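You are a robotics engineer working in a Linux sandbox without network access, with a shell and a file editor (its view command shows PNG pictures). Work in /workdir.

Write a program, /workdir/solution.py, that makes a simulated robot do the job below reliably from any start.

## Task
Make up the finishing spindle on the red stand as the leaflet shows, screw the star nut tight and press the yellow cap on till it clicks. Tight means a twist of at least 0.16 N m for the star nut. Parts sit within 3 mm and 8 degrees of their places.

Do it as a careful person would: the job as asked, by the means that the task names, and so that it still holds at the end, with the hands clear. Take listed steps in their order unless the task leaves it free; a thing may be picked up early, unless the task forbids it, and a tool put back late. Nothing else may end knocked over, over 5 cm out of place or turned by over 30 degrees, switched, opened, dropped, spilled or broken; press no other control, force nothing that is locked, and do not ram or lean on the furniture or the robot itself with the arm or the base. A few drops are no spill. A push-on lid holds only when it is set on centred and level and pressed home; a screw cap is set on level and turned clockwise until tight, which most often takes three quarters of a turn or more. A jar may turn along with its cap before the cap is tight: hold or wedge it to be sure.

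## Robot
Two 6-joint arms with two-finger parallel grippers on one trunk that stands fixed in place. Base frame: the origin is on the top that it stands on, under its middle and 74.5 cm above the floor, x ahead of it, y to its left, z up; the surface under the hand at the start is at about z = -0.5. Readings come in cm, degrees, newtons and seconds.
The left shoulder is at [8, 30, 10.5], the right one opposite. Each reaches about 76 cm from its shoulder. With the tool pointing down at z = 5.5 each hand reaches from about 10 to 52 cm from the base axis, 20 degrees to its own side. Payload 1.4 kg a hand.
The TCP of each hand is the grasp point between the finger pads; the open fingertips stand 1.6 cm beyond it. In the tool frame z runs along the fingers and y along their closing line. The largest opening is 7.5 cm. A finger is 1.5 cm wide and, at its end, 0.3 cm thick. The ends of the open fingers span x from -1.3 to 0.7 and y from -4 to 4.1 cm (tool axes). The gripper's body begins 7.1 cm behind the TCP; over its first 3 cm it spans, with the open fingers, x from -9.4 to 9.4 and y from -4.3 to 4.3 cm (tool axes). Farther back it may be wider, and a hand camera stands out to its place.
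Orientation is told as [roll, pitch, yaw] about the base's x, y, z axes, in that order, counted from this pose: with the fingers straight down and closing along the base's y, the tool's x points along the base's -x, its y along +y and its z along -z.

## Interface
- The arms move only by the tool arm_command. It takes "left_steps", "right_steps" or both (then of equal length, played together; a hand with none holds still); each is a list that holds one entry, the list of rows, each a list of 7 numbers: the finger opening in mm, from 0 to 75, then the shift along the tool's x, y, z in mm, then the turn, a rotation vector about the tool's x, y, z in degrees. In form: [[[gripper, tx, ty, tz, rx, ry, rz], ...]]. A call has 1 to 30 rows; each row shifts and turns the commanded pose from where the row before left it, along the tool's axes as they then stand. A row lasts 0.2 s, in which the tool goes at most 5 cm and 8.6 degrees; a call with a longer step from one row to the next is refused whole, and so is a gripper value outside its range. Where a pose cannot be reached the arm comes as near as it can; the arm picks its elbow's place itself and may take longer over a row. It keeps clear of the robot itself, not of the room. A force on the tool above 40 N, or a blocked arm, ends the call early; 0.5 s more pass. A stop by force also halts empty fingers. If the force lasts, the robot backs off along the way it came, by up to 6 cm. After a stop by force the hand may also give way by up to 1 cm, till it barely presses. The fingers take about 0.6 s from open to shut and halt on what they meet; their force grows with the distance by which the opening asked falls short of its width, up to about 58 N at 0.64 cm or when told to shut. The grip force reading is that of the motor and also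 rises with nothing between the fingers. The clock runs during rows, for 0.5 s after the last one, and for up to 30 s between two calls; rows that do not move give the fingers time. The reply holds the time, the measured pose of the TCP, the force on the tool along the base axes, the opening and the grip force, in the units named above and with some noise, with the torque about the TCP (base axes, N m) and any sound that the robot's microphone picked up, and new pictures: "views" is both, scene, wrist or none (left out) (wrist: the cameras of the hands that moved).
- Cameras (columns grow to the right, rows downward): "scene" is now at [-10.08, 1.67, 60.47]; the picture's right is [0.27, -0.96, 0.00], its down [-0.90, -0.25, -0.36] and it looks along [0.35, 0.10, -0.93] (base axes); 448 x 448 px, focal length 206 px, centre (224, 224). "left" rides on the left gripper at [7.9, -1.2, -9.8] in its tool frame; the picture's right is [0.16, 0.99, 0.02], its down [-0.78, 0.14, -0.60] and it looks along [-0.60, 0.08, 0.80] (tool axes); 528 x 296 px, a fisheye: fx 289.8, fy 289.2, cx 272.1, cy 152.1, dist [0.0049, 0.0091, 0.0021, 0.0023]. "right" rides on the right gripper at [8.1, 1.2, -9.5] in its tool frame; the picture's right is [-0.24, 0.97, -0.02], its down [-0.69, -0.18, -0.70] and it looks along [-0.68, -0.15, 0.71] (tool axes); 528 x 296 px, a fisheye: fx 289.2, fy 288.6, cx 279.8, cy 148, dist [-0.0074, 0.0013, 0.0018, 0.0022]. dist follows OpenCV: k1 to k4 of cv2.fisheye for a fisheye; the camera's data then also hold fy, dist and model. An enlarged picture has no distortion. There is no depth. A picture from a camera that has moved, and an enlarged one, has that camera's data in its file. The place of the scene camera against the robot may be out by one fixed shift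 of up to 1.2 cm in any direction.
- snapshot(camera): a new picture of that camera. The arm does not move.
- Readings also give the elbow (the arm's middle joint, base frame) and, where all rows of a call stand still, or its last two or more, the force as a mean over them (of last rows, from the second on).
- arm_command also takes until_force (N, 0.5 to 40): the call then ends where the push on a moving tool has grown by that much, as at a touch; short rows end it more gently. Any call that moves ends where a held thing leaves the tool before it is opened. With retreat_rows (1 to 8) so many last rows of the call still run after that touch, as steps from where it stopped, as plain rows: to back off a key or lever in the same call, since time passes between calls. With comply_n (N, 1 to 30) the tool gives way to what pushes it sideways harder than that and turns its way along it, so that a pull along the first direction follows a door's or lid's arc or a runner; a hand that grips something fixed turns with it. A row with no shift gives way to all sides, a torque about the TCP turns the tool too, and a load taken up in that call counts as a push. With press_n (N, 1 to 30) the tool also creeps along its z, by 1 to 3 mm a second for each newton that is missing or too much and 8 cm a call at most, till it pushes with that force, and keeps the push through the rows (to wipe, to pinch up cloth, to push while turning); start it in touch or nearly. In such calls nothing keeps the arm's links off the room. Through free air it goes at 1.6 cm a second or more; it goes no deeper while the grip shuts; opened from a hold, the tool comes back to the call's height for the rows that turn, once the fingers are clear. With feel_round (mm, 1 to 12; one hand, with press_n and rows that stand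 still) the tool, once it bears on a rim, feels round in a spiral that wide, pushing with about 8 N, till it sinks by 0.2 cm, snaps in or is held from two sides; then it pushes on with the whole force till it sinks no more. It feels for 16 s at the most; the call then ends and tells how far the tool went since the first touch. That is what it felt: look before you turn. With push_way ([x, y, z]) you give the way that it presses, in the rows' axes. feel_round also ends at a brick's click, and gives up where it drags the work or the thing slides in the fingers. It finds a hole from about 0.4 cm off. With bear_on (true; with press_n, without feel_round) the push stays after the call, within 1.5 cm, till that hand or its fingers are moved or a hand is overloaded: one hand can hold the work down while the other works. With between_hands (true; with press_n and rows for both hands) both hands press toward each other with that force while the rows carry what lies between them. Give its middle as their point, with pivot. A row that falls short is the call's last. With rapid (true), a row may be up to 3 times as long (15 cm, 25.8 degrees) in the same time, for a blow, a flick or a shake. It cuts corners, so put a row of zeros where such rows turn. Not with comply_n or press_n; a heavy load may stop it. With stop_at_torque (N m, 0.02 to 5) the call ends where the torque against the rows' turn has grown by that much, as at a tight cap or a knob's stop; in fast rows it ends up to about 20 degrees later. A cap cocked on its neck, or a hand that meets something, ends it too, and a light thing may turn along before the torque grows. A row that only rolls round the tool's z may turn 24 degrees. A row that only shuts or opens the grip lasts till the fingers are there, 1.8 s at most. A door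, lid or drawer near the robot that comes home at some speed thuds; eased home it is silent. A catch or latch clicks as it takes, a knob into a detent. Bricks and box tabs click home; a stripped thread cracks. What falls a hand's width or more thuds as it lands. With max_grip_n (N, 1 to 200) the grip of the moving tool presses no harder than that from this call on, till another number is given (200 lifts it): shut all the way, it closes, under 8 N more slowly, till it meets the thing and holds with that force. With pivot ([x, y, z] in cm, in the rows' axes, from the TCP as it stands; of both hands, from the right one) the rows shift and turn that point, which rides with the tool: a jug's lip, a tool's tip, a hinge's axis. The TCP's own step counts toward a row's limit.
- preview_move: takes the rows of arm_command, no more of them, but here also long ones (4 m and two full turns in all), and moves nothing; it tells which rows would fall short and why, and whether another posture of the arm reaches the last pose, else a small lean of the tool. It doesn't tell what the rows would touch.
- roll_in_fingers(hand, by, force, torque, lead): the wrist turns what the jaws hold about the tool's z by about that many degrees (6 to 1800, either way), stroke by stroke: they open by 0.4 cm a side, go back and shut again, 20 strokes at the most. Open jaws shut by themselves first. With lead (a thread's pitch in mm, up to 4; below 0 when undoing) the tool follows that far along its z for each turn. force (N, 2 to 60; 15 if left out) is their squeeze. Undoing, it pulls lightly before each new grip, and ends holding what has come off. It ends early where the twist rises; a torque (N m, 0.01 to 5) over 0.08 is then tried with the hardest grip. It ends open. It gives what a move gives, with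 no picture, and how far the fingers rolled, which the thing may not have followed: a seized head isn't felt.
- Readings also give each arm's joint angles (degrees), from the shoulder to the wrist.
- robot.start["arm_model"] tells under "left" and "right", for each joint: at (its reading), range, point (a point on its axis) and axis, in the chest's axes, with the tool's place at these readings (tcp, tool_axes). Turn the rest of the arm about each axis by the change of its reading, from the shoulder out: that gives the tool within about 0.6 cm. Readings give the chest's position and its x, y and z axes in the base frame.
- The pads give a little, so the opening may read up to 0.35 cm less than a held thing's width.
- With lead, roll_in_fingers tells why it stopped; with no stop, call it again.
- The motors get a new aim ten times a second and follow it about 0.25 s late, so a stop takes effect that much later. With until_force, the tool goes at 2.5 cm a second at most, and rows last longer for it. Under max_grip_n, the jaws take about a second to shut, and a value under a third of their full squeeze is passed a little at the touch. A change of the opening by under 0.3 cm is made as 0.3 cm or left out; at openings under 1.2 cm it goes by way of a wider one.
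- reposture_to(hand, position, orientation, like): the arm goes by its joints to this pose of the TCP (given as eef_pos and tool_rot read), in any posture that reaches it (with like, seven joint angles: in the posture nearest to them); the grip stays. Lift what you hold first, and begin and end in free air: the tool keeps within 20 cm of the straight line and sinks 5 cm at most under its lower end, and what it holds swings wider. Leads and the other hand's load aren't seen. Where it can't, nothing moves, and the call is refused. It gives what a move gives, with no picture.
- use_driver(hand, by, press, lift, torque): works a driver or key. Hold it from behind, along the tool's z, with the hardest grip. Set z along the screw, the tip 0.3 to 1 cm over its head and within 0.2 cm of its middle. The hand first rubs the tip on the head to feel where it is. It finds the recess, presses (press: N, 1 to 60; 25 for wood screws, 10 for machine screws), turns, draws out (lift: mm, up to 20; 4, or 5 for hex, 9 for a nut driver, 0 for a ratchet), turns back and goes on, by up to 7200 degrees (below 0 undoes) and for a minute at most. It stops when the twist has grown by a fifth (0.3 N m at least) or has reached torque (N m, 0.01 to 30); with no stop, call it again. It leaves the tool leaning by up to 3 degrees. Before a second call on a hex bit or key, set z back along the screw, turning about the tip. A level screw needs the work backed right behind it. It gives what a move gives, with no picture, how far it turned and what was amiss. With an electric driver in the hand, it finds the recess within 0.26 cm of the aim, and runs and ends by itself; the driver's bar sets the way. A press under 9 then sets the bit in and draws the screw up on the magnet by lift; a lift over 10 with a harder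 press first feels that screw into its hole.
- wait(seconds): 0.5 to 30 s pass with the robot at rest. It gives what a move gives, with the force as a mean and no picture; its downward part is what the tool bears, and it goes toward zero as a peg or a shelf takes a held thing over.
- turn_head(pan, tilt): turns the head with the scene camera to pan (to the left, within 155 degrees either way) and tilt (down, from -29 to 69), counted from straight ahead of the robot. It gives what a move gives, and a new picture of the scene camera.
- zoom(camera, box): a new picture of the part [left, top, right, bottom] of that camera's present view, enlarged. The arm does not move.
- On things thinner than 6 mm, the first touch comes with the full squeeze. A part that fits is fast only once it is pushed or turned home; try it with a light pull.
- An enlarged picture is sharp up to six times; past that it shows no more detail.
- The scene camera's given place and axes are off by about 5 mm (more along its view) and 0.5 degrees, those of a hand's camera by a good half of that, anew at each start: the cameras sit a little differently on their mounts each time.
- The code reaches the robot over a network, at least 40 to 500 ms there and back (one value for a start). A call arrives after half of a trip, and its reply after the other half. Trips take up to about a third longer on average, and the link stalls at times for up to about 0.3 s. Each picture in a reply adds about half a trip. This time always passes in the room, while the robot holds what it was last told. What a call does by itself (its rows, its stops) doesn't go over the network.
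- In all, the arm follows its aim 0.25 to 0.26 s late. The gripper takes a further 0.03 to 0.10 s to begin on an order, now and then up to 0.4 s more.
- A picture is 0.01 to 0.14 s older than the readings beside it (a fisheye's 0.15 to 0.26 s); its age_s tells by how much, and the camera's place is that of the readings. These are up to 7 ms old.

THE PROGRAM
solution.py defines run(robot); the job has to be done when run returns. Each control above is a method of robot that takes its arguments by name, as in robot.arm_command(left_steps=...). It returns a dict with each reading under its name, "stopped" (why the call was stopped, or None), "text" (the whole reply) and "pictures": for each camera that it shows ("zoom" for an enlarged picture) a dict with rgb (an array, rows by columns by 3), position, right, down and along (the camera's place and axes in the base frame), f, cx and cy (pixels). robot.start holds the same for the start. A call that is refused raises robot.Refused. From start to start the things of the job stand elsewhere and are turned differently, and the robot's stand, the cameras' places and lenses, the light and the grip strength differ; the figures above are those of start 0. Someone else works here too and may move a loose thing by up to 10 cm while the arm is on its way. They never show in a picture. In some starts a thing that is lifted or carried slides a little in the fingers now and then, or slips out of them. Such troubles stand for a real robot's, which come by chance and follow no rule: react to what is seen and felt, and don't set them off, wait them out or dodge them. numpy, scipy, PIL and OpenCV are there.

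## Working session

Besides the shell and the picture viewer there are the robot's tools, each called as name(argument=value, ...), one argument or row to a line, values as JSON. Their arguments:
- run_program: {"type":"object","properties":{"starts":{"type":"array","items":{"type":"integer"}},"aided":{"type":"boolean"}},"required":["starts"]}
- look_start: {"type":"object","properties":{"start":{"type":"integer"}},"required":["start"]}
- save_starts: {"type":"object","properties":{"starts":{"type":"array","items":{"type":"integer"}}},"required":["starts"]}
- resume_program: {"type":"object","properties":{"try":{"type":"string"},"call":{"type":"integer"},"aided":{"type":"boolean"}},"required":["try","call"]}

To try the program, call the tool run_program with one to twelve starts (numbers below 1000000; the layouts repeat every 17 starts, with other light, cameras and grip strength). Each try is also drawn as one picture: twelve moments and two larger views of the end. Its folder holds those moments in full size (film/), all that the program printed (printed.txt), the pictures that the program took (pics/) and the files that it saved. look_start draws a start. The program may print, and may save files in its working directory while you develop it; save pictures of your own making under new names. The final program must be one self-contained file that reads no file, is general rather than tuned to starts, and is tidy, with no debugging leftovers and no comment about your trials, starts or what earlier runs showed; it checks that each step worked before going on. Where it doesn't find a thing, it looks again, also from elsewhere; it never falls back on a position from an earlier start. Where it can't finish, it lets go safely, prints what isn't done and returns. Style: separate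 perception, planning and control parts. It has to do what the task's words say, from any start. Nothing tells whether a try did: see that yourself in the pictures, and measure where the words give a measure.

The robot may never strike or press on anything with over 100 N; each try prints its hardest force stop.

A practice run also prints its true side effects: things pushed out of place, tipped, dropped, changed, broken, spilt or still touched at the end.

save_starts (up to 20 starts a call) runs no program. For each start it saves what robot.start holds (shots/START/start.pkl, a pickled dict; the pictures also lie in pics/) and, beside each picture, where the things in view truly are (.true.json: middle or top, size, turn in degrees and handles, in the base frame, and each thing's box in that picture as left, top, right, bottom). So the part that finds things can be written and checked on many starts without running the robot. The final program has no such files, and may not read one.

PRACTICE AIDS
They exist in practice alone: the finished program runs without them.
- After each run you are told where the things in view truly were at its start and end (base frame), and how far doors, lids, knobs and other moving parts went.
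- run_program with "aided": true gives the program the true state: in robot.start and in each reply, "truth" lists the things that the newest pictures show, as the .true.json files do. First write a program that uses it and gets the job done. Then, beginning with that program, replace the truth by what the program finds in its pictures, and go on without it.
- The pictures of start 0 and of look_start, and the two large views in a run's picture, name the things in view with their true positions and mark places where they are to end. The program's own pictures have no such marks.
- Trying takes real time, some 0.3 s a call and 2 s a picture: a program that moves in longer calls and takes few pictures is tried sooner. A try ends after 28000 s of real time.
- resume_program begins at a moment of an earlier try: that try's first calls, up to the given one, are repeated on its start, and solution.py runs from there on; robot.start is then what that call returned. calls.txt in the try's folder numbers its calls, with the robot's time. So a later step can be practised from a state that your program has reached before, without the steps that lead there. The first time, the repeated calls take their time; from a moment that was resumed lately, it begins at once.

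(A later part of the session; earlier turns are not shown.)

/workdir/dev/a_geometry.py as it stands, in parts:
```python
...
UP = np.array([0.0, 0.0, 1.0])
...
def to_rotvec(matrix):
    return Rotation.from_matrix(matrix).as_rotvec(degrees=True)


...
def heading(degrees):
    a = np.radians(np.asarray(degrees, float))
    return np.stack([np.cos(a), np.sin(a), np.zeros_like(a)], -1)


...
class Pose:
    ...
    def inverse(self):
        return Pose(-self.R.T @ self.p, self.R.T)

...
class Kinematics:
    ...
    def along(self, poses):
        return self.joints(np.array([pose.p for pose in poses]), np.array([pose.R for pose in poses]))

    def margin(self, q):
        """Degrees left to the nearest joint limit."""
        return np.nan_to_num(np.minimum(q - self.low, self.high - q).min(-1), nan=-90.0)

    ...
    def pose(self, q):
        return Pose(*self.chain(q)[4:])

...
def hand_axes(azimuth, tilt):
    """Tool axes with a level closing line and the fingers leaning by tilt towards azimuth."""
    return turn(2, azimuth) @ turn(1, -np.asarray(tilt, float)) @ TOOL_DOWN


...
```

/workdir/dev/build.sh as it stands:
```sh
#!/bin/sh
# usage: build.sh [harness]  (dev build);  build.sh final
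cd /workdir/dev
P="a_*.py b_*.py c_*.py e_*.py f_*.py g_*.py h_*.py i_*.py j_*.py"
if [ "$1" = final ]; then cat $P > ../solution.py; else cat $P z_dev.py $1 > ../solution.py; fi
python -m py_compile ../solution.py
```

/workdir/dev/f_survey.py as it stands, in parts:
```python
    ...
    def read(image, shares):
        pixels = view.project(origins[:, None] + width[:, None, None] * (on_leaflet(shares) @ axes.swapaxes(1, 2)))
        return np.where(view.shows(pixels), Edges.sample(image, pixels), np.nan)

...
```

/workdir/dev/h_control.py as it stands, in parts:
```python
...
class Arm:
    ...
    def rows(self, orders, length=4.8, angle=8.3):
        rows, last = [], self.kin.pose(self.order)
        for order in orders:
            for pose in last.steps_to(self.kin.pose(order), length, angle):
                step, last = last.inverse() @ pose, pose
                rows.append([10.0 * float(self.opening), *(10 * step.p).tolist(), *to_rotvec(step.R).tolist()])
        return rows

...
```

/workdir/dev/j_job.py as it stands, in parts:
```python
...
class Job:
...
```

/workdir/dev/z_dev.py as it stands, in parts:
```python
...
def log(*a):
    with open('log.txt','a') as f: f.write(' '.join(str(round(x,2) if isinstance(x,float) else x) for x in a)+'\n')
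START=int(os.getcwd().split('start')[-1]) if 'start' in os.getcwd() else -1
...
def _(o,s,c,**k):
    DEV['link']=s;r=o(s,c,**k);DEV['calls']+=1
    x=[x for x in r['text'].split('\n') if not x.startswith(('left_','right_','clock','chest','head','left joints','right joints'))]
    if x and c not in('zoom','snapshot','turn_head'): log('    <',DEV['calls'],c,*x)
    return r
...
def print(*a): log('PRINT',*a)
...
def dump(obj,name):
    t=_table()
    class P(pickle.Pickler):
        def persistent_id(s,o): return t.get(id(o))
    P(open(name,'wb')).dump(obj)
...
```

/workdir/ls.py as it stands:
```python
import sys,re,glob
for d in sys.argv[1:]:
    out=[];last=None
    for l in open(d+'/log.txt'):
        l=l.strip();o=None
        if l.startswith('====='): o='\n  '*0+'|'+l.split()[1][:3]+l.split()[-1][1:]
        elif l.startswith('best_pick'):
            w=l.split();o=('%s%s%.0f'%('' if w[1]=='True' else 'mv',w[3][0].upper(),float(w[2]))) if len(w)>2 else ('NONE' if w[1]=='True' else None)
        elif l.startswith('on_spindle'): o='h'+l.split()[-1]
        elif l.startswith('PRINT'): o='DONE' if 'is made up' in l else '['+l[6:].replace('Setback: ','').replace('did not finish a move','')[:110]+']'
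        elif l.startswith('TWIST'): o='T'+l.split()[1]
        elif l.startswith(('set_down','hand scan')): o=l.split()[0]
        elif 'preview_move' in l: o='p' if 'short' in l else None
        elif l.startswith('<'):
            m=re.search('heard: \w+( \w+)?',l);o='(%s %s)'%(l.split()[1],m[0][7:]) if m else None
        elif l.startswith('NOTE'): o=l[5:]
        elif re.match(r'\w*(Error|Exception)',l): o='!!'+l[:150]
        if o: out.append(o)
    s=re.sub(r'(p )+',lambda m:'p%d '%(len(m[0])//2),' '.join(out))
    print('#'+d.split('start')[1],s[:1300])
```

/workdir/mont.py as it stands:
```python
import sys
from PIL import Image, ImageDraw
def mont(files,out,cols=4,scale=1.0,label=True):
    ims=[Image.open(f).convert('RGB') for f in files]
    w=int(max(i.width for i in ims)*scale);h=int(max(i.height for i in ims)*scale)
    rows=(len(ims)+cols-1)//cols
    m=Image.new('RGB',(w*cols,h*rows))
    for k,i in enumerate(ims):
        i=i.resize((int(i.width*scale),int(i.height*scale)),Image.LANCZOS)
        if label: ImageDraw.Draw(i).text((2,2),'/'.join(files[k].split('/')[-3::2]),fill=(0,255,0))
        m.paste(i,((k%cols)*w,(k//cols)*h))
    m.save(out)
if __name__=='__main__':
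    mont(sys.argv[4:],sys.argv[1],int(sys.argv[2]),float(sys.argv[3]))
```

```bash
cd /workdir && tail -12 runs/035_start112/log.txt | cut -c1-150 | grep -v "~~\|def w" ; echo; sed -n '/===== bristle/,$p' runs/035_start117/log.txt | grep -v "cal \|every row" | cut -c1-160; echo;  grep -B7 -A12 "was blocked" runs/035_start110/log.txt | grep -v "cal \|every row" | cut -c1-200; grep hardest runs/035_start110/log.txt
```

```text
  File "solution.py", line 1441, in can_visit
    way = self.way_to(poses[0]) or []
  File "solution.py", line 1437, in way_to
    return self.planner().route(arm.joints, arm.kin.joints(pose.p, pose.R), arm.balls())
  File "solution.py", line 1097, in route
    room = self.room(np.linspace(nodes[i], nodes[j], int(length / 2) + 1), in_hand)
ValueError: cannot convert float NaN to integer


===== bristle wheel t270
CHECKPOINT 191
    sight 49 #192 off [-0.01 -0.01  0.01] lean [-0.19  0.13] yaw 30.7 (0.7) sup 0.67
   close_up bristle wheel [25.73 31.72 -0.73] yaw 32 like 0.67
   best_pick True 6.11 left [25.73 31.72 -0.73] tilt 38.0 az -28.02
   best_pick False
  l grip #194 t272 [31.89 34.69 35.45] miss [-0.13  0.06  0.19] g 5.98 lag [ 0.04 -0.84  1.18  1.22  0.59  0.78] +-++++
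  l swing #197 t276 [22.91 33.16  9.51] miss [-0.19  0.04 -0.36] g 5.98 lag [0.35 0.65 0.81 1.24 1.24 0.96] ++++++
    sight 50 #198 off [-0.96  0.23 -0.1 ] lean [ 0.2  -1.15] yaw 32.1 (0.2) sup 0.57
  l move #199 t279 [24.39 32.26  5.45] miss [0.17 0.03 0.21] g 5.98 lag [ 0.48 -0.22  0.81 -1.4   1.24  0.88] +-+-++
    sight 51 #200 off [-0.02 -0.06  0.02] lean [ 0.11 -0.94] yaw 32.3 (0.5) sup 0.51
  l move #201 t280 [24.24 32.2   4.16] miss [0.04 0.11 0.07] g 5.98 lag [-0.22  0.63  0.71 -1.27 -0.99 -0.79] -0+---
  l settle #201 t280 [24.24 32.2   4.16] miss [0.04 0.11 0.07] g 5.98 lag [-0.22  0.63  0.71 -1.27 -0.99 -0.79] -0+---
  l move #202 t282 [24.23 32.12  3.28] miss [ 0.03  0.02 -0.01] g 5.98 lag [-0.16  0.56  0.72 -1.11 -0.85 -0.49] 0++-0-
  l grip #203 t283 [24.25 32.11  3.29] miss [ 0.05  0.02 -0.  ] g 4.23 lag [-0.04  0.59  0.73 -1.06 -0.77 -0.43] 0++-0-
    < 204 arm_command left hand out of reach, approached as far as the arm can: row 4 (row 4: the arm would meet the robot's body; short by 0.8 cm and 0.0 degre
PRINT Setback: reposture_to was refused: it found no way there; nothing moved.
   set_down bristle wheel [50.   41.   -0.68]
   set_down bristle wheel [50.   41.   -0.68]
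  l grip #207 t287 [23.92 32.09  5.26] miss [-0.28 -0.01 -1.03] g 6.02 lag [-0.07  0.52  0.44 -0.16 -0.05 -0.01] 0--+00
    < 208 arm_command left hand out of reach, approached as far as the arm can: row 1 (row 1: the arm would meet the robot's body; short by 3.3 cm and 2.0 degre
CHECKPOINT 208
PRINT The spindle is not made up: reposture_to was refused: it found no way there; nothing moved; still to be fitted: bristle wheel, long spacer, calico mop, fl

  r settle #182 t245 [ 13.16 -23.73   2.44] miss [-0.02  0.01  0.1 ] g 5.16 lag [ 0.38  0.51  0.75 -1.15 -1.22  0.9 ] +++--+
  r move #183 t247 [ 13.08 -23.7    1.8 ] miss [-0.1   0.03  0.26] g 5.14 lag [ 0.27  0.56  1.16 -2.08 -1.14  0.65] +++--0
  r grip #184 t248 [ 13.12 -23.57   1.81] miss [-0.06  0.17  0.27] g 3.13 lag [ 0.09  0.43  1.25 -1.97 -0.81  0.57] +++--0
  r move #185 t250 [ 13.41 -23.52   4.28] miss [ 0.22  0.22 -0.26] g 3.13 lag [ 0.08 -1.07 -1.08  1.78 -0.87  0.57] +--+-0
    sight 43 #186 off [ 0.17 -0.03 -0.3 ] lean [ 0.09 -0.4 ] yaw -17.3 (-0.0) sup 0.64
    held tilt -17.7 twist 0.0 tip [-0.37 -0.02  0.39] roll -0.0
   set_down short spacer [  6.   -13.     0.07]
    < 189 arm_command the right forearm leant on something, up to 13 N stops so far: 1 stopped in row 12 (right hand): the arm was blocked (forearm on something outside); the commanded pose is now the
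    < 190 reposture_to stops so far: 1
PRINT Setback: the right arm did not finish a move: stopped in row 12 (right hand): the arm was blocked (forearm on something outside); the commanded pose is now the measured one.
   set_down short spacer [  6.   -13.     0.07]
    < 192 reposture_to stops so far: 1
    < 193 arm_command the right forearm leant on something, up to 44 N hardest press of base, trunk or arm so far: 40 N stops so far: 2 stopped in row 6 (right hand): the arm was blocked (forearm on s
    < 194 reposture_to hardest press of base, trunk or arm so far: 40 N stops so far: 2
   set_down short spacer [  6.   -13.     0.07]
    < 196 reposture_to hardest press of base, trunk or arm so far: 40 N stops so far: 2
    < 197 arm_command the right forearm leant on something, up to 41 N hardest press of base, trunk or arm so far: 40 N stops so far: 3 stopped in row 7 (right hand): the arm was blocked (forearm on s
    < 198 reposture_to the right forearm leant on something, up to 4 N hardest press of base, trunk or arm so far: 40 N stops so far: 3
    < 199 reposture_to hardest press of base, trunk or arm so far: 40 N stops so far: 3
    < 200 arm_command the right forearm leant on something, up to 14 N hardest press of base, trunk or arm so far: 40 N stops so far: 3 stopped in row 8 (right hand): the force on the tool changed by 
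    < 201 reposture_to hardest press of base, trunk or arm so far: 40 N stops so far: 3
    < 202 arm_command hardest press of base, trunk or arm so far: 40 N stops so far: 3
  r grip #202 t275 [ 12.74 -17.08   5.94] miss [ 0.01  0.   -0.  ] g 5.14 lag [ 0.11 -0.01 -0.06  0.07 -0.    0.01] 000000
    < 203 arm_command hardest press of base, trunk or arm so far: 40 N stops so far: 3
  r move #203 t277 [ 12.59 -17.25  10.91] miss [-0.14 -0.17 -0.03] g 5.14 lag [ 0.29 -1.03 -1.32  1.55  0.07  0.34] 0--+00
    < 204 reposture_to hardest press of base, trunk or arm so far: 40 N stops so far: 3
    < 205 arm_command hardest press of base, trunk or arm so far: 40 N stops so far: 3
  r swing #205 t283 [ 31.89 -34.21  35.56] miss [-0.1   0.37  0.28] g 5.14 lag [-0.26 -0.83 -0.92 -1.38  0.96 -1.14] ----+-
    sight 44 on spindle [-0.39 -0.49 -0.15] lean [-0.23 -2.1 ] sup 0.24
    < 193 arm_command the right forearm leant on something, up to 44 N hardest press of base, trunk or arm so far: 40 N stops so far: 2 stopped in row 6 (right hand): the arm was blocked (forearm on something outside); the commanded pose is now the measured one
    < 194 reposture_to hardest press of base, trunk or arm so far: 40 N stops so far: 2
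    < 196 reposture_to hardest press of base, trunk or arm so far: 40 N stops so far: 2
    < 197 arm_command the right forearm leant on something, up to 41 N hardest press of base, trunk or arm so far: 40 N stops so far: 3 stopped in row 7 (right hand): the arm was blocked (forearm on something outside); the commanded pose is now the measured one
    < 198 reposture_to the right forearm leant on something, up to 4 N hardest press of base, trunk or arm so far: 40 N stops so far: 3
    < 199 reposture_to hardest press of base, trunk or arm so far: 40 N stops so far: 3
    < 200 arm_command the right forearm leant on something, up to 14 N hardest press of base, trunk or arm so far: 40 N stops so far: 3 stopped in row 8 (right hand): the force on the tool changed by as much as was asked; the commanded pose now lies on the row's line, as far along as the tool got
    < 201 reposture_to hardest press of base, trunk or arm so far: 40 N stops so far: 3
    < 202 arm_command hardest press of base, trunk or arm so far: 40 N stops so far: 3
    < 203 arm_command hardest press of base, trunk or arm so far: 40 N stops so far: 3
    < 204 reposture_to hardest press of base, trunk or arm so far: 40 N stops so far: 3
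    < 205 arm_command hardest press of base, trunk or arm so far: 40 N stops so far: 3
    < 213 arm_command hardest press of base, trunk or arm so far: 40 N stops so far: 3
    < 215 reposture_to hardest press of base, trunk or arm so far: 40 N stops so far: 3
    < 216 arm_command hardest press of base, trunk or arm so far: 40 N stops so far: 3
    < 217 arm_command hardest press of base, trunk or arm so far: 40 N stops so far: 3
    < 219 arm_command hardest press of base, trunk or arm so far: 40 N stops so far: 3
    < 221 reposture_to hardest press of base, trunk or arm so far: 40 N stops so far: 3
    < 222 arm_command hardest press of base, trunk or arm so far: 40 N stops so far: 3
    < 223 reposture_to hardest press of base, trunk or arm so far: 40 N stops so far: 3
    < 224 arm_command hardest press of base, trunk or arm so far: 40 N stops so far: 3
    < 225 reposture_to hardest press of base, trunk or arm so far: 40 N stops so far: 3
    < 226 arm_command hardest press of base, trunk or arm so far: 40 N stops so far: 3
    < 227 arm_command hardest press of base, trunk or arm so far: 40 N stops so far: 3
    < 232 arm_command hardest press of base, trunk or arm so far: 40 N stops so far: 3
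    < 234 reposture_to hardest press of base, trunk or arm so far: 40 N stops so far: 3
    < 235 arm_command hardest press of base, trunk or arm so far: 40 N stops so far: 3
    < 237 arm_command hardest press of base, trunk or arm so far: 40 N stops so far: 3
    < 239 arm_command hardest press of base, trunk or arm so far: 40 N stops so far: 3
    < 240 arm_command hardest press of base, trunk or arm so far: 40 N stops so far: 3
    < 241 arm_command hardest press of base, trunk or arm so far: 40 N stops so far: 3
    < 242 arm_command hardest press of base, trunk or arm so far: 40 N stops so far: 3
    < 243 arm_command hardest press of base, trunk or arm so far: 40 N stops so far: 3
    < 246 reposture_to hardest press of base, trunk or arm so far: 40 N stops so far: 3
    < 247 arm_command hardest press of base, trunk or arm so far: 40 N stops so far: 3
    < 249 arm_command hardest press of base, trunk or arm so far: 40 N stops so far: 3
    < 252 arm_command hardest press of base, trunk or arm so far: 40 N stops so far: 3
    < 253 arm_command hardest press of base, trunk or arm so far: 40 N stops so far: 3
    < 254 arm_command hardest press of base, trunk or arm so far: 40 N stops so far: 3
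    < 255 arm_command hardest press of base, trunk or arm so far: 40 N stops so far: 3
    < 257 arm_command hardest press of base, trunk or arm so far: 40 N stops so far: 3
    < 258 arm_command hardest press of base, trunk or arm so far: 40 N stops so far: 3
    < 259 arm_command hardest press of base, trunk or arm so far: 40 N stops so far: 3
    < 260 arm_command hardest press of base, trunk or arm so far: 40 N stops so far: 3
    < 261 arm_command hardest press of base, trunk or arm so far: 40 N stops so far: 3
    < 262 arm_command hardest press of base, trunk or arm so far: 40 N stops so far: 3
    < 263 arm_command hardest press of base, trunk or arm so far: 40 N stops so far: 3
    < 264 arm_command hardest press of base, trunk or arm so far: 40 N stops so far: 3
    < 265 reposture_to hardest press of base, trunk or arm so far: 40 N stops so far: 3
    < 266 arm_command hardest press of base, trunk or arm so far: 40 N stops so far: 3
    < 270 arm_command hardest press of base, trunk or arm so far: 40 N stops so far: 3
    < 272 reposture_to hardest press of base, trunk or arm so far: 40 N stops so far: 3
    < 273 arm_command hardest press of base, trunk or arm so far: 40 N stops so far: 3
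    < 275 arm_command hardest press of base, trunk or arm so far: 40 N stops so far: 3
    < 277 arm_command hardest press of base, trunk or arm so far: 40 N stops so far: 3
    < 278 arm_command hardest press of base, trunk or arm so far: 40 N stops so far: 3
    < 279 arm_command hardest press of base, trunk or arm so far: 40 N stops so far: 3
    < 280 arm_command hardest press of base, trunk or arm so far: 40 N stops so far: 3
    < 281 arm_command hardest press of base, trunk or arm so far: 40 N stops so far: 3
    < 282 arm_command hardest press of base, trunk or arm so far: 40 N stops so far: 3
    < 283 arm_command hardest press of base, trunk or arm so far: 40 N stops so far: 3
    < 284 arm_command hardest press of base, trunk or arm so far: 40 N stops so far: 3
    < 285 arm_command hardest press of base, trunk or arm so far: 40 N stops so far: 3
    < 286 arm_command hardest press of base, trunk or arm so far: 40 N stops so far: 3
    < 289 reposture_to hardest press of base, trunk or arm so far: 40 N stops so far: 3
    < 290 arm_command hardest press of base, trunk or arm so far: 40 N stops so far: 3
    < 291 arm_command hardest press of base, trunk or arm so far: 40 N stops so far: 3
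    < 293 arm_command hardest press of base, trunk or arm so far: 40 N stops so far: 3
    < 295 arm_command hardest press of base, trunk or arm so far: 40 N stops so far: 3
    < 296 arm_command hardest press of base, trunk or arm so far: 40 N stops so far: 3
    < 297 arm_command hardest press of base, trunk or arm so far: 40 N stops so far: 3
    < 298 arm_command hardest press of base, trunk or arm so far: 40 N stops so far: 3
    < 300 arm_command hardest press of base, trunk or arm so far: 40 N stops so far: 3
    < 301 arm_command hardest press of base, trunk or arm so far: 40 N stops so far: 3
    < 302 arm_command hardest press of base, trunk or arm so far: 40 N stops so far: 3
    < 303 arm_command hardest press of base, trunk or arm so far: 40 N stops so far: 3
    < 304 arm_command hardest press of base, trunk or arm so far: 40 N stops so far: 3
    < 305 arm_command hardest press of base, trunk or arm so far: 40 N stops so far: 3
    < 306 arm_command hardest press of base, trunk or arm so far: 40 N stops so far: 3
    < 307 reposture_to hardest press of base, trunk or arm so far: 40 N stops so far: 3
    < 308 arm_command hardest press of base, trunk or arm so far: 40 N stops so far: 3
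    < 312 arm_command hardest press of base, trunk or arm so far: 40 N stops so far: 3
    < 314 reposture_to hardest press of base, trunk or arm so far: 40 N stops so far: 3
    < 315 arm_command hardest press of base, trunk or arm so far: 40 N stops so far: 3
    < 316 arm_command hardest press of base, trunk or arm so far: 40 N stops so far: 3
    < 318 arm_command hardest press of base, trunk or arm so far: 40 N stops so far: 3
    < 320 arm_command hardest press of base, trunk or arm so far: 40 N stops so far: 3
    < 321 arm_command hardest press of base, trunk or arm so far: 40 N stops so far: 3
    < 322 arm_command hardest press of base, trunk or arm so far: 40 N stops so far: 3
    < 323 arm_command hardest press of base, trunk or arm so far: 40 N stops so far: 3
    < 326 reposture_to hardest press of base, trunk or arm so far: 40 N stops so far: 3
    < 327 arm_command hardest press of base, trunk or arm so far: 40 N stops so far: 3
    < 329 arm_command hardest press of base, trunk or arm so far: 40 N stops so far: 3
    < 332 arm_command hardest press of base, trunk or arm so far: 40 N stops so far: 3
    < 333 arm_command hardest press of base, trunk or arm so far: 40 N stops so far: 3
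    < 334 arm_command hardest press of base, trunk or arm so far: 40 N stops so far: 3
    < 335 arm_command hardest press of base, trunk or arm so far: 40 N stops so far: 3
    < 336 arm_command hardest press of base, trunk or arm so far: 40 N stops so far: 3
    < 337 arm_command hardest press of base, trunk or arm so far: 40 N stops so far: 3
    < 338 arm_command hardest press of base, trunk or arm so far: 40 N stops so far: 3
    < 339 arm_command hardest press of base, trunk or arm so far: 40 N stops so far: 3
    < 341 arm_command hardest press of base, trunk or arm so far: 40 N stops so far: 3
< truncated lines 165-315 >
...arm_command hardest press of base, trunk or arm so far: 40 N stops so far: 3
    < 530 arm_command hardest press of base, trunk or arm so far: 40 N stops so far: 3
    < 531 arm_command hardest press of base, trunk or arm so far: 40 N stops so far: 3
    < 532 arm_command hardest press of base, trunk or arm so far: 40 N stops so far: 3
    < 533 arm_command hardest press of base, trunk or arm so far: 40 N stops so far: 3
    < 534 arm_command hardest press of base, trunk or arm so far: 40 N stops so far: 3
    < 535 arm_command hardest press of base, trunk or arm so far: 40 N stops so far: 3
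    < 536 arm_command hardest press of base, trunk or arm so far: 40 N stops so far: 3
    < 537 arm_command hardest press of base, trunk or arm so far: 40 N stops so far: 3
    < 538 arm_command hardest press of base, trunk or arm so far: 40 N stops so far: 3
    < 539 arm_command hardest press of base, trunk or arm so far: 40 N stops so far: 3
    < 540 arm_command hardest press of base, trunk or arm so far: 40 N stops so far: 3
    < 541 arm_command hardest press of base, trunk or arm so far: 40 N stops so far: 3
    < 542 arm_command hardest press of base, trunk or arm so far: 40 N stops so far: 3
    < 543 arm_command hardest press of base, trunk or arm so far: 40 N stops so far: 3
    < 544 arm_command hardest press of base, trunk or arm so far: 40 N stops so far: 3
    < 545 arm_command hardest press of base, trunk or arm so far: 40 N stops so far: 3
    < 546 arm_command hardest press of base, trunk or arm so far: 40 N stops so far: 3
    < 547 arm_command hardest press of base, trunk or arm so far: 40 N stops so far: 3
    < 548 arm_command hardest press of base, trunk or arm so far: 40 N stops so far: 3
    < 549 arm_command hardest press of base, trunk or arm so far: 40 N stops so far: 3
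    < 550 arm_command hardest press of base, trunk or arm so far: 40 N stops so far: 3
    < 551 arm_command hardest press of base, trunk or arm so far: 40 N stops so far: 3
    < 552 arm_command hardest press of base, trunk or arm so far: 40 N stops so far: 3
    < 553 arm_command hardest press of base, trunk or arm so far: 40 N stops so far: 3
    < 554 arm_command hardest press of base, trunk or arm so far: 40 N stops so far: 3
    < 555 arm_command hardest press of base, trunk or arm so far: 40 N stops so far: 3
    < 556 arm_command hardest press of base, trunk or arm so far: 40 N stops so far: 3
    < 557 arm_command hardest press of base, trunk or arm so far: 40 N stops so far: 3
    < 558 arm_command hardest press of base, trunk or arm so far: 40 N stops so far: 3
    < 559 arm_command hardest press of base, trunk or arm so far: 40 N stops so far: 3
    < 560 arm_command hardest press of base, trunk or arm so far: 40 N stops so far: 3
    < 561 arm_command hardest press of base, trunk or arm so far: 40 N stops so far: 3
    < 562 arm_command hardest press of base, trunk or arm so far: 40 N stops so far: 3
    < 563 arm_command hardest press of base, trunk or arm so far: 40 N stops so far: 3
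    < 564 arm_command hardest press of base, trunk or arm so far: 40 N stops so far: 3
    < 565 arm_command hardest press of base, trunk or arm so far: 40 N stops so far: 3
    < 566 arm_command hardest press of base, trunk or arm so far: 40 N stops so far: 3
    < 567 arm_command hardest press of base, trunk or arm so far: 40 N stops so far: 3
    < 568 arm_command hardest press of base, trunk or arm so far: 40 N stops so far: 3
    < 569 arm_command hardest press of base, trunk or arm so far: 40 N stops so far: 3
    < 570 arm_command hardest press of base, trunk or arm so far: 40 N stops so far: 3
    < 571 arm_command hardest press of base, trunk or arm so far: 40 N stops so far: 3
    < 572 arm_command hardest press of base, trunk or arm so far: 40 N stops so far: 3
    < 573 arm_command hardest press of base, trunk or arm so far: 40 N stops so far: 3
    < 574 arm_command hardest press of base, trunk or arm so far: 40 N stops so far: 3
    < 575 arm_command hardest press of base, trunk or arm so far: 40 N stops so far: 3
    < 576 arm_command hardest press of base, trunk or arm so far: 40 N stops so far: 3
    < 577 arm_command hardest press of base, trunk or arm so far: 40 N stops so far: 3
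    < 578 arm_command hardest press of base, trunk or arm so far: 40 N stops so far: 3
    < 579 arm_command hardest press of base, trunk or arm so far: 40 N stops so far: 3
    < 580 arm_command hardest press of base, trunk or arm so far: 40 N stops so far: 3
    < 581 arm_command hardest press of base, trunk or arm so far: 40 N stops so far: 3
    < 582 arm_command hardest press of base, trunk or arm so far: 40 N stops so far: 3
    < 583 arm_command hardest press of base, trunk or arm so far: 40 N stops so far: 3
    < 584 arm_command hardest press of base, trunk or arm so far: 40 N stops so far: 3
    < 585 arm_command hardest press of base, trunk or arm so far: 40 N stops so far: 3
    < 586 arm_command hardest press of base, trunk or arm so far: 40 N stops so far: 3
    < 587 arm_command hardest press of base, trunk or arm so far: 40 N stops so far: 3
    < 588 arm_command hardest press of base, trunk or arm so far: 40 N stops so far: 3
    < 589 arm_command hardest press of base, trunk or arm so far: 40 N stops so far: 3
    < 590 arm_command hardest press of base, trunk or arm so far: 40 N stops so far: 3
    < 591 arm_command hardest press of base, trunk or arm so far: 40 N stops so far: 3
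    < 592 arm_command hardest press of base, trunk or arm so far: 40 N stops so far: 3
    < 593 arm_command hardest press of base, trunk or arm so far: 40 N stops so far: 3
    < 594 arm_command hardest press of base, trunk or arm so far: 40 N stops so far: 3
    < 595 arm_command hardest press of base, trunk or arm so far: 40 N stops so far: 3
    < 596 arm_command hardest press of base, trunk or arm so far: 40 N stops so far: 3
    < 597 arm_command hardest press of base, trunk or arm so far: 40 N stops so far: 3
    < 598 arm_command hardest press of base, trunk or arm so far: 40 N stops so far: 3
    < 599 arm_command hardest press of base, trunk or arm so far: 40 N stops so far: 3
    < 600 arm_command hardest press of base, trunk or arm so far: 40 N stops so far: 3
    < 601 arm_command hardest press of base, trunk or arm so far: 40 N stops so far: 3
    < 602 arm_command hardest press of base, trunk or arm so far: 40 N stops so far: 3
    < 603 arm_command hardest press of base, trunk or arm so far: 40 N stops so far: 3
    < 604 arm_command hardest press of base, trunk or arm so far: 40 N stops so far: 3
    < 605 arm_command hardest press of base, trunk or arm so far: 40 N stops so far: 3
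    < 606 arm_command hardest press of base, trunk or arm so far: 40 N stops so far: 3
    < 607 arm_command hardest press of base, trunk or arm so far: 40 N stops so far: 3
    < 608 arm_command hardest press of base, trunk or arm so far: 40 N stops so far: 3
    < 609 arm_command hardest press of base, trunk or arm so far: 40 N stops so far: 3
    < 610 arm_command hardest press of base, trunk or arm so far: 40 N stops so far: 3
    < 611 arm_command hardest press of base, trunk or arm so far: 40 N stops so far: 3
    < 612 arm_command hardest press of base, trunk or arm so far: 40 N stops so far: 3
    < 613 arm_command hardest press of base, trunk or arm so far: 40 N stops so far: 3
    < 614 arm_command hardest press of base, trunk or arm so far: 40 N stops so far: 3
    < 615 arm_command hardest press of base, trunk or arm so far: 40 N stops so far: 3
    < 616 arm_command hardest press of base, trunk or arm so far: 40 N stops so far: 3
    < 617 arm_command hardest press of base, trunk or arm so far: 40 N stops so far: 3
    < 618 arm_command hardest press of base, trunk or arm so far: 40 N stops so far: 3
    < 619 arm_command hardest press of base, trunk or arm so far: 40 N stops so far: 3
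    < 620 arm_command hardest press of base, trunk or arm so far: 40 N stops so far: 3
    < 621 arm_command hardest press of base, trunk or arm so far: 40 N stops so far: 3
    < 622 arm_command hardest press of base, trunk or arm so far: 40 N stops so far: 3
    < 623 arm_command hardest press of base, trunk or arm so far: 40 N stops so far: 3
    < 624 arm_command hardest press of base, trunk or arm so far: 40 N stops so far: 3
    < 625 arm_command hardest press of base, trunk or arm so far: 40 N stops so far: 3
    < 626 arm_command hardest press of base, trunk or arm so far: 40 N stops so far: 3
    < 627 arm_command hardest press of base, trunk or arm so far: 40 N stops so far: 3
    < 628 arm_command hardest press of base, trunk or arm so far: 40 N stops so far: 3
    < 629 arm_command hardest press of base, trunk or arm so far: 40 N stops so far: 3
    < 630 arm_command hardest press of base, trunk or arm so far: 40 N stops so far: 3 stopped in row 7 (right hand): the torque grew by the amount asked; the commanded pose is now the measured one
    < 631 reposture_to hardest press of base, trunk or arm so far: 40 N stops so far: 3
    < 632 reposture_to hardest press of base, trunk or arm so far: 40 N stops so far: 3
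    < 633 arm_command hardest press of base, trunk or arm so far: 40 N stops so far: 3
    < 634 arm_command hardest press of base, trunk or arm so far: 40 N stops so far: 3
    < 635 arm_command hardest press of base, trunk or arm so far: 40 N stops so far: 3
    < 636 arm_command hardest press of base, trunk or arm so far: 40 N stops so far: 3
    < 637 reposture_to hardest press of base, trunk or arm so far: 40 N stops so far: 3
    < 638 arm_command hardest press of base, trunk or arm so far: 40 N stops so far: 3
    < 640 arm_command hardest press of base, trunk or arm so far: 40 N stops so far: 3
    < 641 arm_command hardest press of base, trunk or arm so far: 40 N stops so far: 3
    < 642 arm_command hardest press of base, trunk or arm so far: 40 N stops so far: 3
    < 643 arm_command hardest press of base, trunk or arm so far: 40 N stops so far: 3
    < 644 arm_command hardest press of base, trunk or arm so far: 40 N stops so far: 3
    < 645 arm_command hardest press of base, trunk or arm so far: 40 N stops so far: 3
    < 646 arm_command hardest press of base, trunk or arm so far: 40 N stops so far: 3
    < 647 arm_command hardest press of base, trunk or arm so far: 40 N stops so far: 3
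    < 648 reposture_to hardest press of base, trunk or arm so far: 40 N stops so far: 3
    < 649 arm_command hardest press of base, trunk or arm so far: 40 N stops so far: 3
    < 650 arm_command hardest press of base, trunk or arm so far: 40 N stops so far: 3
    < 651 arm_command hardest press of base, trunk or arm so far: 40 N stops so far: 3
    < 652 reposture_to hardest press of base, trunk or arm so far: 40 N stops so far: 3
    < 653 arm_command hardest press of base, trunk or arm so far: 40 N stops so far: 3
    < 657 arm_command hardest press of base, trunk or arm so far: 40 N stops so far: 3
    < 659 reposture_to hardest press of base, trunk or arm so far: 40 N stops so far: 3
    < 660 arm_command hardest press of base, trunk or arm so far: 40 N stops so far: 3
    < 661 arm_command hardest press of base, trunk or arm so far: 40 N stops so far: 3
    < 663 arm_command hardest press of base, trunk or arm so far: 40 N stops so far: 3
    < 665 arm_command hardest press of base, trunk or arm so far: 40 N stops so far: 3
    < 666 arm_command hardest press of base, trunk or arm so far: 40 N stops so far: 3
    < 667 arm_command hardest press of base, trunk or arm so far: 40 N stops so far: 3
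    < 668 arm_command hardest press of base, trunk or arm so far: 40 N stops so far: 3
    < 669 arm_command hardest press of base, trunk or arm so far: 40 N stops so far: 3
    < 672 reposture_to hardest press of base, trunk or arm so far: 40 N stops so far: 3
    < 673 arm_command hardest press of base, trunk or arm so far: 40 N stops so far: 3
    < 675 arm_command hardest press of base, trunk or arm so far: 40 N stops so far: 3
    < 678 arm_command hardest press of base, trunk or arm so far: 40 N stops so far: 3
    < 679 arm_command hardest press of base, trunk or arm so far: 40 N stops so far: 3
    < 680 arm_command hardest press of base, trunk or arm so far: 40 N stops so far: 3
    < 681 arm_command hardest press of base, trunk or arm so far: 40 N stops so far: 3
    < 682 arm_command hardest press of base, trunk or arm so far: 40 N stops so far: 3
    < 683 arm_command hardest press of base, trunk or arm so far: 40 N stops so far: 3
    < 684 arm_command hardest press of base, trunk or arm so far: 40 N stops so far: 3
    < 685 arm_command hardest press of base, trunk or arm so far: 40 N stops so far: 3
    < 686 arm_command hardest press of base, trunk or arm so far: 40 N stops so far: 3
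    < 688 arm_command hardest press of base, trunk or arm so far: 40 N stops so far: 3
    < 689 arm_command hardest press of base, trunk or arm so far: 40 N stops so far: 3
    < 690 arm_command hardest press of base, trunk or arm so far: 40 N stops so far: 3
    < 691 arm_command hardest press of base, trunk or arm so far: 40 N stops so far: 3
    < 692 reposture_to hardest press of base, trunk or arm so far: 40 N stops so far: 3
    < 693 arm_command hardest press of base, trunk or arm so far: 40 N stops so far: 3
    < 695 arm_command hardest press of base, trunk or arm so far: 40 N stops so far: 3
    < 696 reposture_to hardest press of base, trunk or arm so far: 40 N stops so far: 3
    < 697 arm_command hardest press of base, trunk or arm so far: 40 N stops so far: 3
    < 699 arm_command hardest press of base, trunk or arm so far: 40 N stops so far: 3
    < 700 arm_command hardest press of base, trunk or arm so far: 40 N stops so far: 3
    < 701 arm_command hardest press of base, trunk or arm so far: 40 N stops so far: 3
    < 702 arm_command hardest press of base, trunk or arm so far: 40 N stops so far: 3
    < 703 arm_command hardest press of base, trunk or arm so far: 40 N stops so far: 3
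    < 704 arm_command hardest press of base, trunk or arm so far: 40 N stops so far: 3
    < 705 arm_command hardest press of base, trunk or arm so far: 40 N stops so far: 3
    < 706 arm_command hardest press of base, trunk or arm so far: 40 N stops so far: 3
    < 707 arm_command heard: snap hardest press of base, trunk or arm so far: 40 N stops so far: 3
    < 708 reposture_to hardest press of base, trunk or arm so far: 40 N stops so far: 3
    < 709 arm_command hardest press of base, trunk or arm so far: 40 N stops so far: 3
    < 710 arm_command hardest press of base, trunk or arm so far: 40 N stops so far: 3
    < 711 arm_command hardest press of base, trunk or arm so far: 40 N stops so far: 3
    < 712 reposture_to hardest press of base, trunk or arm so far: 40 N stops so far: 3
    < 713 arm_command hardest press of base, trunk or arm so far: 40 N stops so far: 3
```

```bash
cd /workdir
cat > sl <<'E'
#!/bin/sh
grep -v "    cal \|every row\|CHECK" $1/log.txt | sed 's/hardest press of base.*so far: [0-9]* N//; s/stops so far: [0-9]*//; s/ lag \[.*\] [-+0]*//; s/; the commanded.*//; s/approached as far as the arm can//; s/  */ /g' | grep -v '^ < [0-9]* [a-z_]* *$' | grep -m1 -B${3:-5} -A${4:-5} -- "$2" | cut -c1-170 | head -70
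E
chmod +x sl; sed -i "s/'left joints','right joints'))/'left joints','right joints','hardest','stops so','every row'))/" dev/z_dev.py
./sl runs/035_start110 "< 141" 7 2; echo; ./sl runs/035_start115 "did not close" 9 6; echo;  ./sl runs/035_start105 "does not sit" 9 1; ./sl runs/035_start105 "< 244" 5 1
```

```text
 r settle #135 t200 [25.1 -9.99 27.59] miss [ 0. -0.11 -0.07] g 4.18
 r move #136 t202 [25.01 -9.88 25.05] miss [-0.09 -0.01 0.2 ] g 4.18
 sight 38 #137 off [-0. 0. 0.] lean [-0.14 -0.04] yaw 54.7 (-0.5) sup 0.64
 held tilt 41.8 twist 0.0 tip [-0.23 0.01 2.32] roll 1.0
 r move #138 t205 [24.94 -9.72 20.98] miss [-0.16 0.15 0.32] g 4.18
 r move #139 t208 [24.77 -9.94 20.62] miss [-0.2 0.12 0.31] g 4.16
 r move #140 t210 [24.79 -9.83 19.23] miss [-0.18 0.24 2.06] g 4.16
 < 141 arm_command heard: thud
 r grip #141 t212 [24.76 -9.83 19.42] miss [-0.21 0.23 2.25] g 5.96
 r move #142 t213 [24.75 -9.81 20.58] miss [-0.21 0.25 0.28] g 5.96

 l swing #416 t680 [ 21.73 -15.29 26.46] miss [0.26 0.36 0.16] g 5.87
 sight 96 #417 off [-0.19 0.04 -0.3 ] lean [0.21 0.71] yaw 41.7 (11.7) sup 0.62
 l move #418 t683 [ 21.52 -15.74 20.14] miss [ 0.22 -0.15 -1.19] g 5.87M [0.13, 0.03, 0.17]
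 l move #419 t685 [ 21.27 -15.87 20.23] miss [-0.08 -0.29 -1.09] g 5.87M [-0.09, 0.0, 0.11]
 l grip #420 t686 [ 21.38 -15.83 20.2 ] miss [ 0.03 -0.25 -1.12] g 4.97M [-0.12, -0.1, 0.09]
 l grip #421 t688 [ 21.32 -15.81 20.26] miss [-0.03 -0.23 -1.06] g 5.87M [-0.11, -0.06, 0.09]
 l grip #423 t690 [ 21.37 -15.78 20.22] miss [ 0.01 0. -0. ] g 5.87M [-0.02, 0.02, 0.05]
 l move #424 t691 [ 21.25 -15.74 21.99] miss [-0.11 0.03 0.77] g 5.87M [-0.12, -0.04, 0.03]
 l move #425 t693 [ 21.22 -15.52 26.72] miss [-0.24 0.13 0.43] g 5.87M [-0.18, -0.02, -0.15]
PRINT Setback: the fingers did not close on the star nut.
 l swing #427 t700 [31.39 34.84 35.86] miss [-0.6 0.26 0.58] g 5.87M [-0.01, 0.21, 0.04]
 sight 97 on spindle [-0.18 0.05 1.6 ] lean [-0.3 0.01] sup 0.69
 on_spindle star nut 1.6
 l grip #429 t702 [31.39 34.84 35.86] miss [-0.6 0.26 0.58] g 5.87M [0.01, 0.24, 0.08]
 l swing #431 t710 [ 21.24 -15.76 26.24] miss [-0.22 -0.11 -0.05] g 5.87M [-0.13, -0.07, 0.04]
 sight 98 #432 off [-0.12 0.06 -0.33] lean [0.08 0.54] yaw 41.8 (11.8) sup 0.62

 l move #205 t306 [12.98 54.4 4.15] miss [0.09 0.05 0.14] g 5.78
 l grip #206 t307 [13. 54.33 3.98] miss [ 0.11 -0.02 -0.03] g 4.03
 l move #207 t309 [12.93 53.79 6.35] miss [ 0.03 -0.56 -0.66] g 4.03
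 sight 52 #208 off [-0.05 0.08 0.02] lean [ 1.29 -0.48] yaw 74.2 (0.0) sup 0.46
 held tilt 36.2 twist 0.0 tip [-0.18 -0.01 2.21] roll -1.7
 l swing #212 t323 [14.33 8.9 27.93] miss [ 0.02 -0.1 0.03] g 4.03
 sight 53 #213 off [ 0.27 -0.05 -0.07] lean [2.33 1.17] yaw -7.2 (-0.6) sup 0.62
 l move #214 t326 [26.24 12.7 27.26] miss [ 0.3 -0.09 -0.07] g 4.03
 sight 54 #215 off [-0.01 0.01 0. ] lean [ 0.03 -0.7 ] yaw -66.1 (0.3) sup 0.35
PRINT Setback: the bristle wheel does not sit in the fingers as it should.
 set_down bristle wheel [ 38. -11. -0.18]
 r move #237 t364 [ 36.67 -11.67 5.48] miss [-0.38 -0.46 -0.85] g 4.03
 sight 59 #238 off [-0.22 0. -0.09] lean [2.24 1.65] yaw 7.5 (0.3) sup 0.46
 held tilt 42.4 twist 0.0 tip [ 0.01 -0.03 2.32] roll -0.0
 r swing #242 t374 [13.7 15.49 27.85] miss [ 0.14 -0.1 -0.18] g 3.98
 sight 60 #243 off [-0.12 0.08 0.21] lean [ 2.18 -0.78] yaw -6.1 (0.5) sup 0.62
 < 244 arm_command heard: thud stopped in row 5 (right hand): the held thing left the tool
PRINT Setback: the right arm did not finish a move: stopped in row 5 (right hand): the held thing left the tool
```

```bash
cd /workdir && ls runs/035_start105/film | tr '\n' ' '; python -c "
from PIL import Image
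im=Image.open('runs/035_start105/film.png');print(im.size)"
```

```text
00_0s.png 01_158s.png 02_445s.png 03_562s.png 04_625s.png 05_711s.png 06_760s.png 07_847s.png 08_873s.png 09_897s.png 10_906s.png 11_958s.png (1280, 1000)
```

```bash
cd /workdir && D=runs/035_start105; Z=$(ls $D/pics/*_zoom.png | awk -F/ '{split($NF,a,"_"); if (a[1]>255) print}' | head -12); python mont.py pics/m.png 4 0.6 $D/s054.jpg $D/s061.jpg $D/film/02_445s.png runs/035_start115/s096.jpg; ./sl runs/035_start115 "sight 98 " 0 12
```

```text
 sight 98 #432 off [-0.12 0.06 -0.33] lean [0.08 0.54] yaw 41.8 (11.8) sup 0.62
 l move #433 t712 [ 21.8 -15.62 20.73] miss [ 0.43 -0.05 -0.6 ] g 5.87M [0.14, 0.02, 0.12]
 l move #434 t714 [ 21.46 -15.67 20.72] miss [ 0.04 -0.11 -0.61] g 5.87M [-0.13, -0.09, 0.13]
 l grip #435 t716 [ 21.4 -15.61 20.8 ] miss [-0.02 -0.05 -0.52] g 4.0M [0.18, 0.07, 0.08]
 l move #436 t718 [ 21.43 -15.6 20.83] miss [-0.02 -0.05 -0.5 ] g 4.0M [-0.12, -0.06, 0.11]
 l move #437 t719 [ 21.44 -15.56 21.08] miss [-0.02 -0.01 -0.24] g 4.0M [-0.1, -0.07, 0.13]
 l move #438 t720 [ 21.48 -15.56 21.11] miss [-0.01 -0.01 -0.22] g 4.0M [-0.14, -0.1, 0.1]
 l move #439 t722 [ 21.52 -15.54 21.67] miss [0.01 0.01 0.34] g 4.0M [-0.1, -0.11, 0.15]
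 l move #440 t723 [ 21.56 -15.54 21.67] miss [0.03 0.01 0.34] g 4.0M [-0.09, -0.07, 0.11]
 TWIST 0.02
 l move #441 t725 [ 21.74 -15.5 21.64] miss [0.06 0.06 0.32] g 4.0M [-0.09, -0.09, 0.13]
 l grip #442 t726 [ 21.74 -15.5 21.69] miss [0.06 0.06 0.36] g 5.9M [-0.04, -0.06, 0.15]
 l move #443 t729 [ 20.6 -15.82 21.71] miss [-0.47 -0.05 0.38] g 5.9M [-0.14, 0.07, -0.13]
```

View /workdir/pics/m.png

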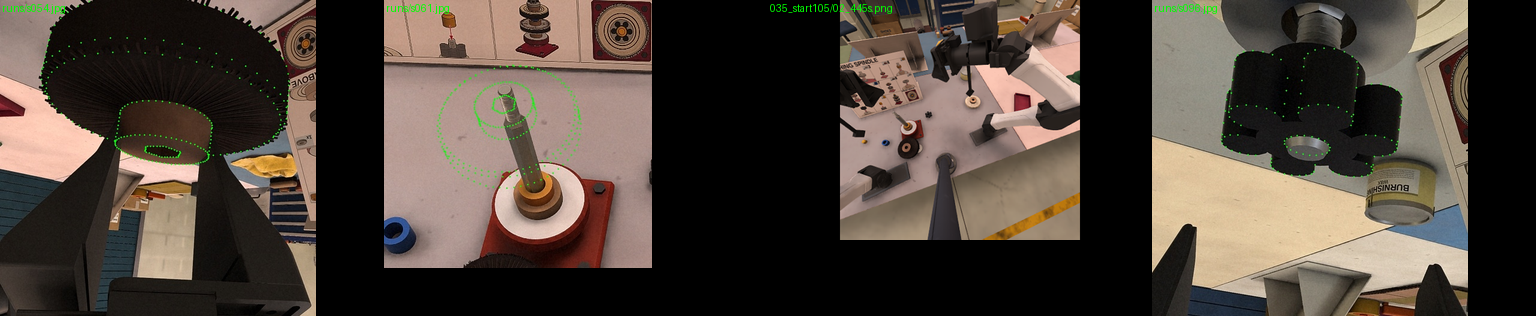

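```bash
cd /workdir && cat > rel.py <<'E'
import re,sys
H=dict(fla=(.8,.05),sco=(3.8,2.35),sho=(1.4,.1),bri=(3.8,2.35),lon=(2.2,.5),cal=(3.8,2.35))
for d in sys.argv[1:]:
    L=open(d+'/log.txt').read().split('=====')[1:7];z=3.0;out=[]
    for s in L:
        k=s.split()[0][:3];rows=[(m[1],m[2],[float(x) for x in m[3].split()],[float(x) for x in m[4].split()]) for m in re.finditer(r'  ([lr]) (\w+) #\d+ t\d+ \[(.*?)\] miss \[(.*?)\]',s)]
        i=[i for i,r in enumerate(rows) if r[1]=='grip']
        if i and rows[i[-1]-1][1]=='move':
            r=rows[i[-1]-1];out.append('%s%s %4.1f(%.1f)'%(k[:2],r[0].upper(),r[2][2]-1.6-H[k][1]-(z*.96-.4),r[3][2]))
        z+=H[k][0]
    print(d.split('start')[1].ljust(4),*out)
E
python rel.py runs/033_* runs/035_*
```

```text
0    flL  1.6(-0.2) scL  0.7(0.0) shL  0.6(0.3) brL  0.7(0.4) loL  1.2(0.9) caL  0.4(0.2)
1    flL  1.1(0.0) scL  0.3(0.1) shR  0.7(0.1) brR  0.4(0.1) loR  0.3(-0.2) caL  1.0(0.1)
13   flR  2.1(0.1) scR  8.0(0.5) shL  0.9(0.2) brL  1.0(-0.0) loL  1.2(-0.1) caR  2.3(0.5)
16   flR -0.1(-0.1) scR  0.6(0.1) shL  6.3(2.3) brL  0.1(0.4) loR  0.7(0.7) caR -0.1(-0.1)
2    flR  0.7(0.1) scR  6.3(0.0) shR  1.7(0.1) brR  1.8(0.1) loR  2.7(-0.0) caR  0.7(-0.2)
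8    flL  1.4(-0.2) scR  1.2(0.3)
105  flR  1.3(0.1) scR  0.6(0.1) shL  0.8(0.5)
106  flR 11.6(0.4) scR  1.2(-0.0) shR  7.8(0.4) brR  1.8(-0.1) loR  2.4(0.2) caR  2.4(1.1)
108  flR  1.8(-0.1) scR  0.2(-0.0) shR  1.2(0.1) brR  1.2(0.2) loR  1.7(0.7) caR  1.5(-0.0)
109  flL  1.9(0.1) scL  0.6(0.4) shR -7.3(0.2) brL  0.2(0.0) loL  1.4(1.3) caL  0.6(0.2)
110  flL  1.2(-0.2) scR 12.0(2.1) shL  1.1(0.5) brL  1.7(0.3) loR  1.7(0.5) caR  1.7(0.1)
111  flR  1.3(0.1) scR  0.2(0.2) shR  0.5(0.0) brL  0.3(0.0) loL  0.6(-0.2) caR  1.0(0.4)Traceback (most recent call last):
  File "/workdir/rel.py", line 10, in <module>
    z+=H[k][0]
       ~^^^
KeyError: "',k"
```

```bash
cd /workdir && sed -i "s/split('=====')/split('\\\\n=====')/" rel.py && ./sl runs/035_start106 "< 125" 8 3; ./sl runs/035_start109 "out of reach" 3 3; ./sl runs/035_start115 "out of reach" 2 1; grep -A42 "===== short" runs/033_start16/log.txt | grep "^  l" | tail -9 | head -6| cut -c1-140; grep "^  r move #1[34][890] " runs/035_start110/log.txt
```

```text
 r settle #117 t180 [ 24.36 -21.59 25.99] miss [-0.04 -0.08 0.03] g 4.75
 r move #118 t182 [ 24.46 -21.81 23.08] miss [ 0.05 -0.3 -0.08] g 4.75
 sight 33 #119 off [ 0.01 0. -0. ] lean [-0.01 0.58] yaw 40.2 (-0.0) sup 0.60
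 held tilt 41.6 twist 0.0 tip [-0.62 -0.01 0.18] roll -0.1
 r move #120 t184 [ 24.36 -21.56 19.09] miss [-0.04 -0.05 0.13] g 4.75
 r move #121 t187 [ 24.17 -21.71 18.72] miss [-0.01 -0.01 0.11] g 4.75
 r move #122 t189 [ 24.14 -21.67 15.74] miss [-0.04 0.03 0.4 ] g 4.75
 < 123 arm_command right hand out of reach, : row 2 (row 2: the arm would meet the robot's body; short by 0.6 cm and 0.0 degrees)
 < 125 arm_command heard: thud
 r grip #125 t192 [ 24.17 -21.6 15.12] miss [-0.03 0.03 0.05] g 6.86
 r move #126 t194 [ 24.6 -21.74 19.09] miss [ 0.41 -0.04 0.48] g 6.86
 r move #127 t196 [ 24.53 -21.81 26.82] miss [ 0.24 -0.19 0.02] g 6.86
 r move #181 t250 [27.64 10.17 17.64] miss [-0.01 0. 0.2 ] g 3.1
 r move #182 t254 [27.4 9.88 16.84] miss [-0.05 0.08 -0.1 ] g 3.02
 r move #183 t256 [27.38 9.93 16.01] miss [-0.07 0.13 1.85] g 3.02
 < 184 arm_command right hand out of reach, : row 1 (row 1: the arm can't take that pose from this posture; short by 0.0 cm and 3.0 degrees)
PRINT Setback: the right arm did not finish a move: out of reach.
 r move #187 t261 [27.31 9.62 24.08] miss [-0.06 -0.29 -0.52] g 5.04
 r swing #189 t268 [ 31.22 -34.48 36.23] miss [-0.78 0.1 0.95] g 5.04
 r move #108 t154 [ 21.34 -16.56 18.55] miss [0.06 0.1 0.29] g 4.97
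 r move #109 t157 [ 21.23 -16.87 18.18] miss [0.17 0.11 0.25] g 4.97
 < 110 arm_command right hand out of reach, : row 1 (row 1: the arm would meet the robot's body; short by 0.6 cm and 0.0 degrees)
 < 112 arm_command heard: thud
  l move #128 t218 [ 36.15 -18.84   1.94] miss [-0.22 -0.09 -0.1 ] g 4.9 lag [-0.42  1.66  0.59 -1.13  0.22 -0.83] -++-+-
  l settle #134 t225 [ 36.36 -18.66   1.88] miss [-0.01  0.09 -0.16] g 4.9 lag [ 0.54 -1.62  1.02 -1.    0.97 -0.11] +-+-+-
  l move #135 t227 [ 36.35 -18.69   1.19] miss [-0.02  0.06 -0.05] g 4.9 lag [ 0.49  1.42  1.26 -1.46  0.87 -0.04] +++-00
  l grip #136 t228 [ 36.38 -18.69   1.21] miss [ 0.01  0.06 -0.03] g 2.99 lag [ 0.45  1.45  1.2  -1.33  0.82 -0.04] +++-00
  l move #137 t230 [ 36.36 -18.47   3.23] miss [-0.01  0.28 -1.02] g 2.99 lag [ 0.34 -2.77 -0.68  0.33  0.84 -0.05] +--+00
  l swing #141 t241 [ 26.56 -18.89  23.81] miss [ 0.1   0.11 -0.79] g 2.99 lag [-0.36  1.83 -2.69  1.17 -0.44 -0.17] -+-+-0
  r move #138 t205 [24.94 -9.72 20.98] miss [-0.16  0.15  0.32] g 4.18 lag [-0.06 -1.06  1.08 -1.94 -0.28 -0.36] 0-+-0-
  r move #139 t208 [24.77 -9.94 20.62] miss [-0.2   0.12  0.31] g 4.16 lag [-0.23 -0.72  0.72 -1.64 -0.67  0.56] --+--+
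  r move #140 t210 [24.79 -9.83 19.23] miss [-0.18  0.24  2.06] g 4.16 lag [ 0.3   1.1   1.61 -0.93  0.35  0.04] 0-+-00
```

```bash
cd /workdir/dev && cat > x7.py <<'E'
import re
def run(robot):
    try:
        j=Job(robot);rng=np.random.default_rng(START);out=[]
        for f in j.fitters:
            a=f.arm;kin=a.kin;n=0;sg=np.sign(kin.base[1])
            while n<200:
                b=sg*rng.uniform(-55,110);z=rng.choice([1.5,3,5,8,12,16,20,26]);R=hand_axes(b+rng.uniform(-75,75)*rng.uniform(.3,1),rng.uniform(-25,66));a.opening=rng.uniform(3,7)
                poses=[Pose(kin.base+r*heading(b)+z*UP,R) for r in np.linspace(28,8,26)];q=kin.along(poses)
                if kin.margin(q[:8]).min()<3: continue
                n+=1;rows=[];last=kin.pose(a.order)
                for x in [kin.pose(x) for x in np.linspace(a.order,q[0],5)[1:]]+poses:
                    s=last.inverse()@x;last=x;rows.append([10*a.opening,*(10*s.p).tolist(),*to_rotvec(s.R).tolist()])
                out.append((a.hand,a.opening,q,robot.preview_move(**{a.hand+'_steps':[rows]})['text']))
        pickle.dump(out,open('prev.pkl','wb'))
    except Exception: log(traceback.format_exc())
E
./build.sh x7.py
```

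```text
(no output)
```

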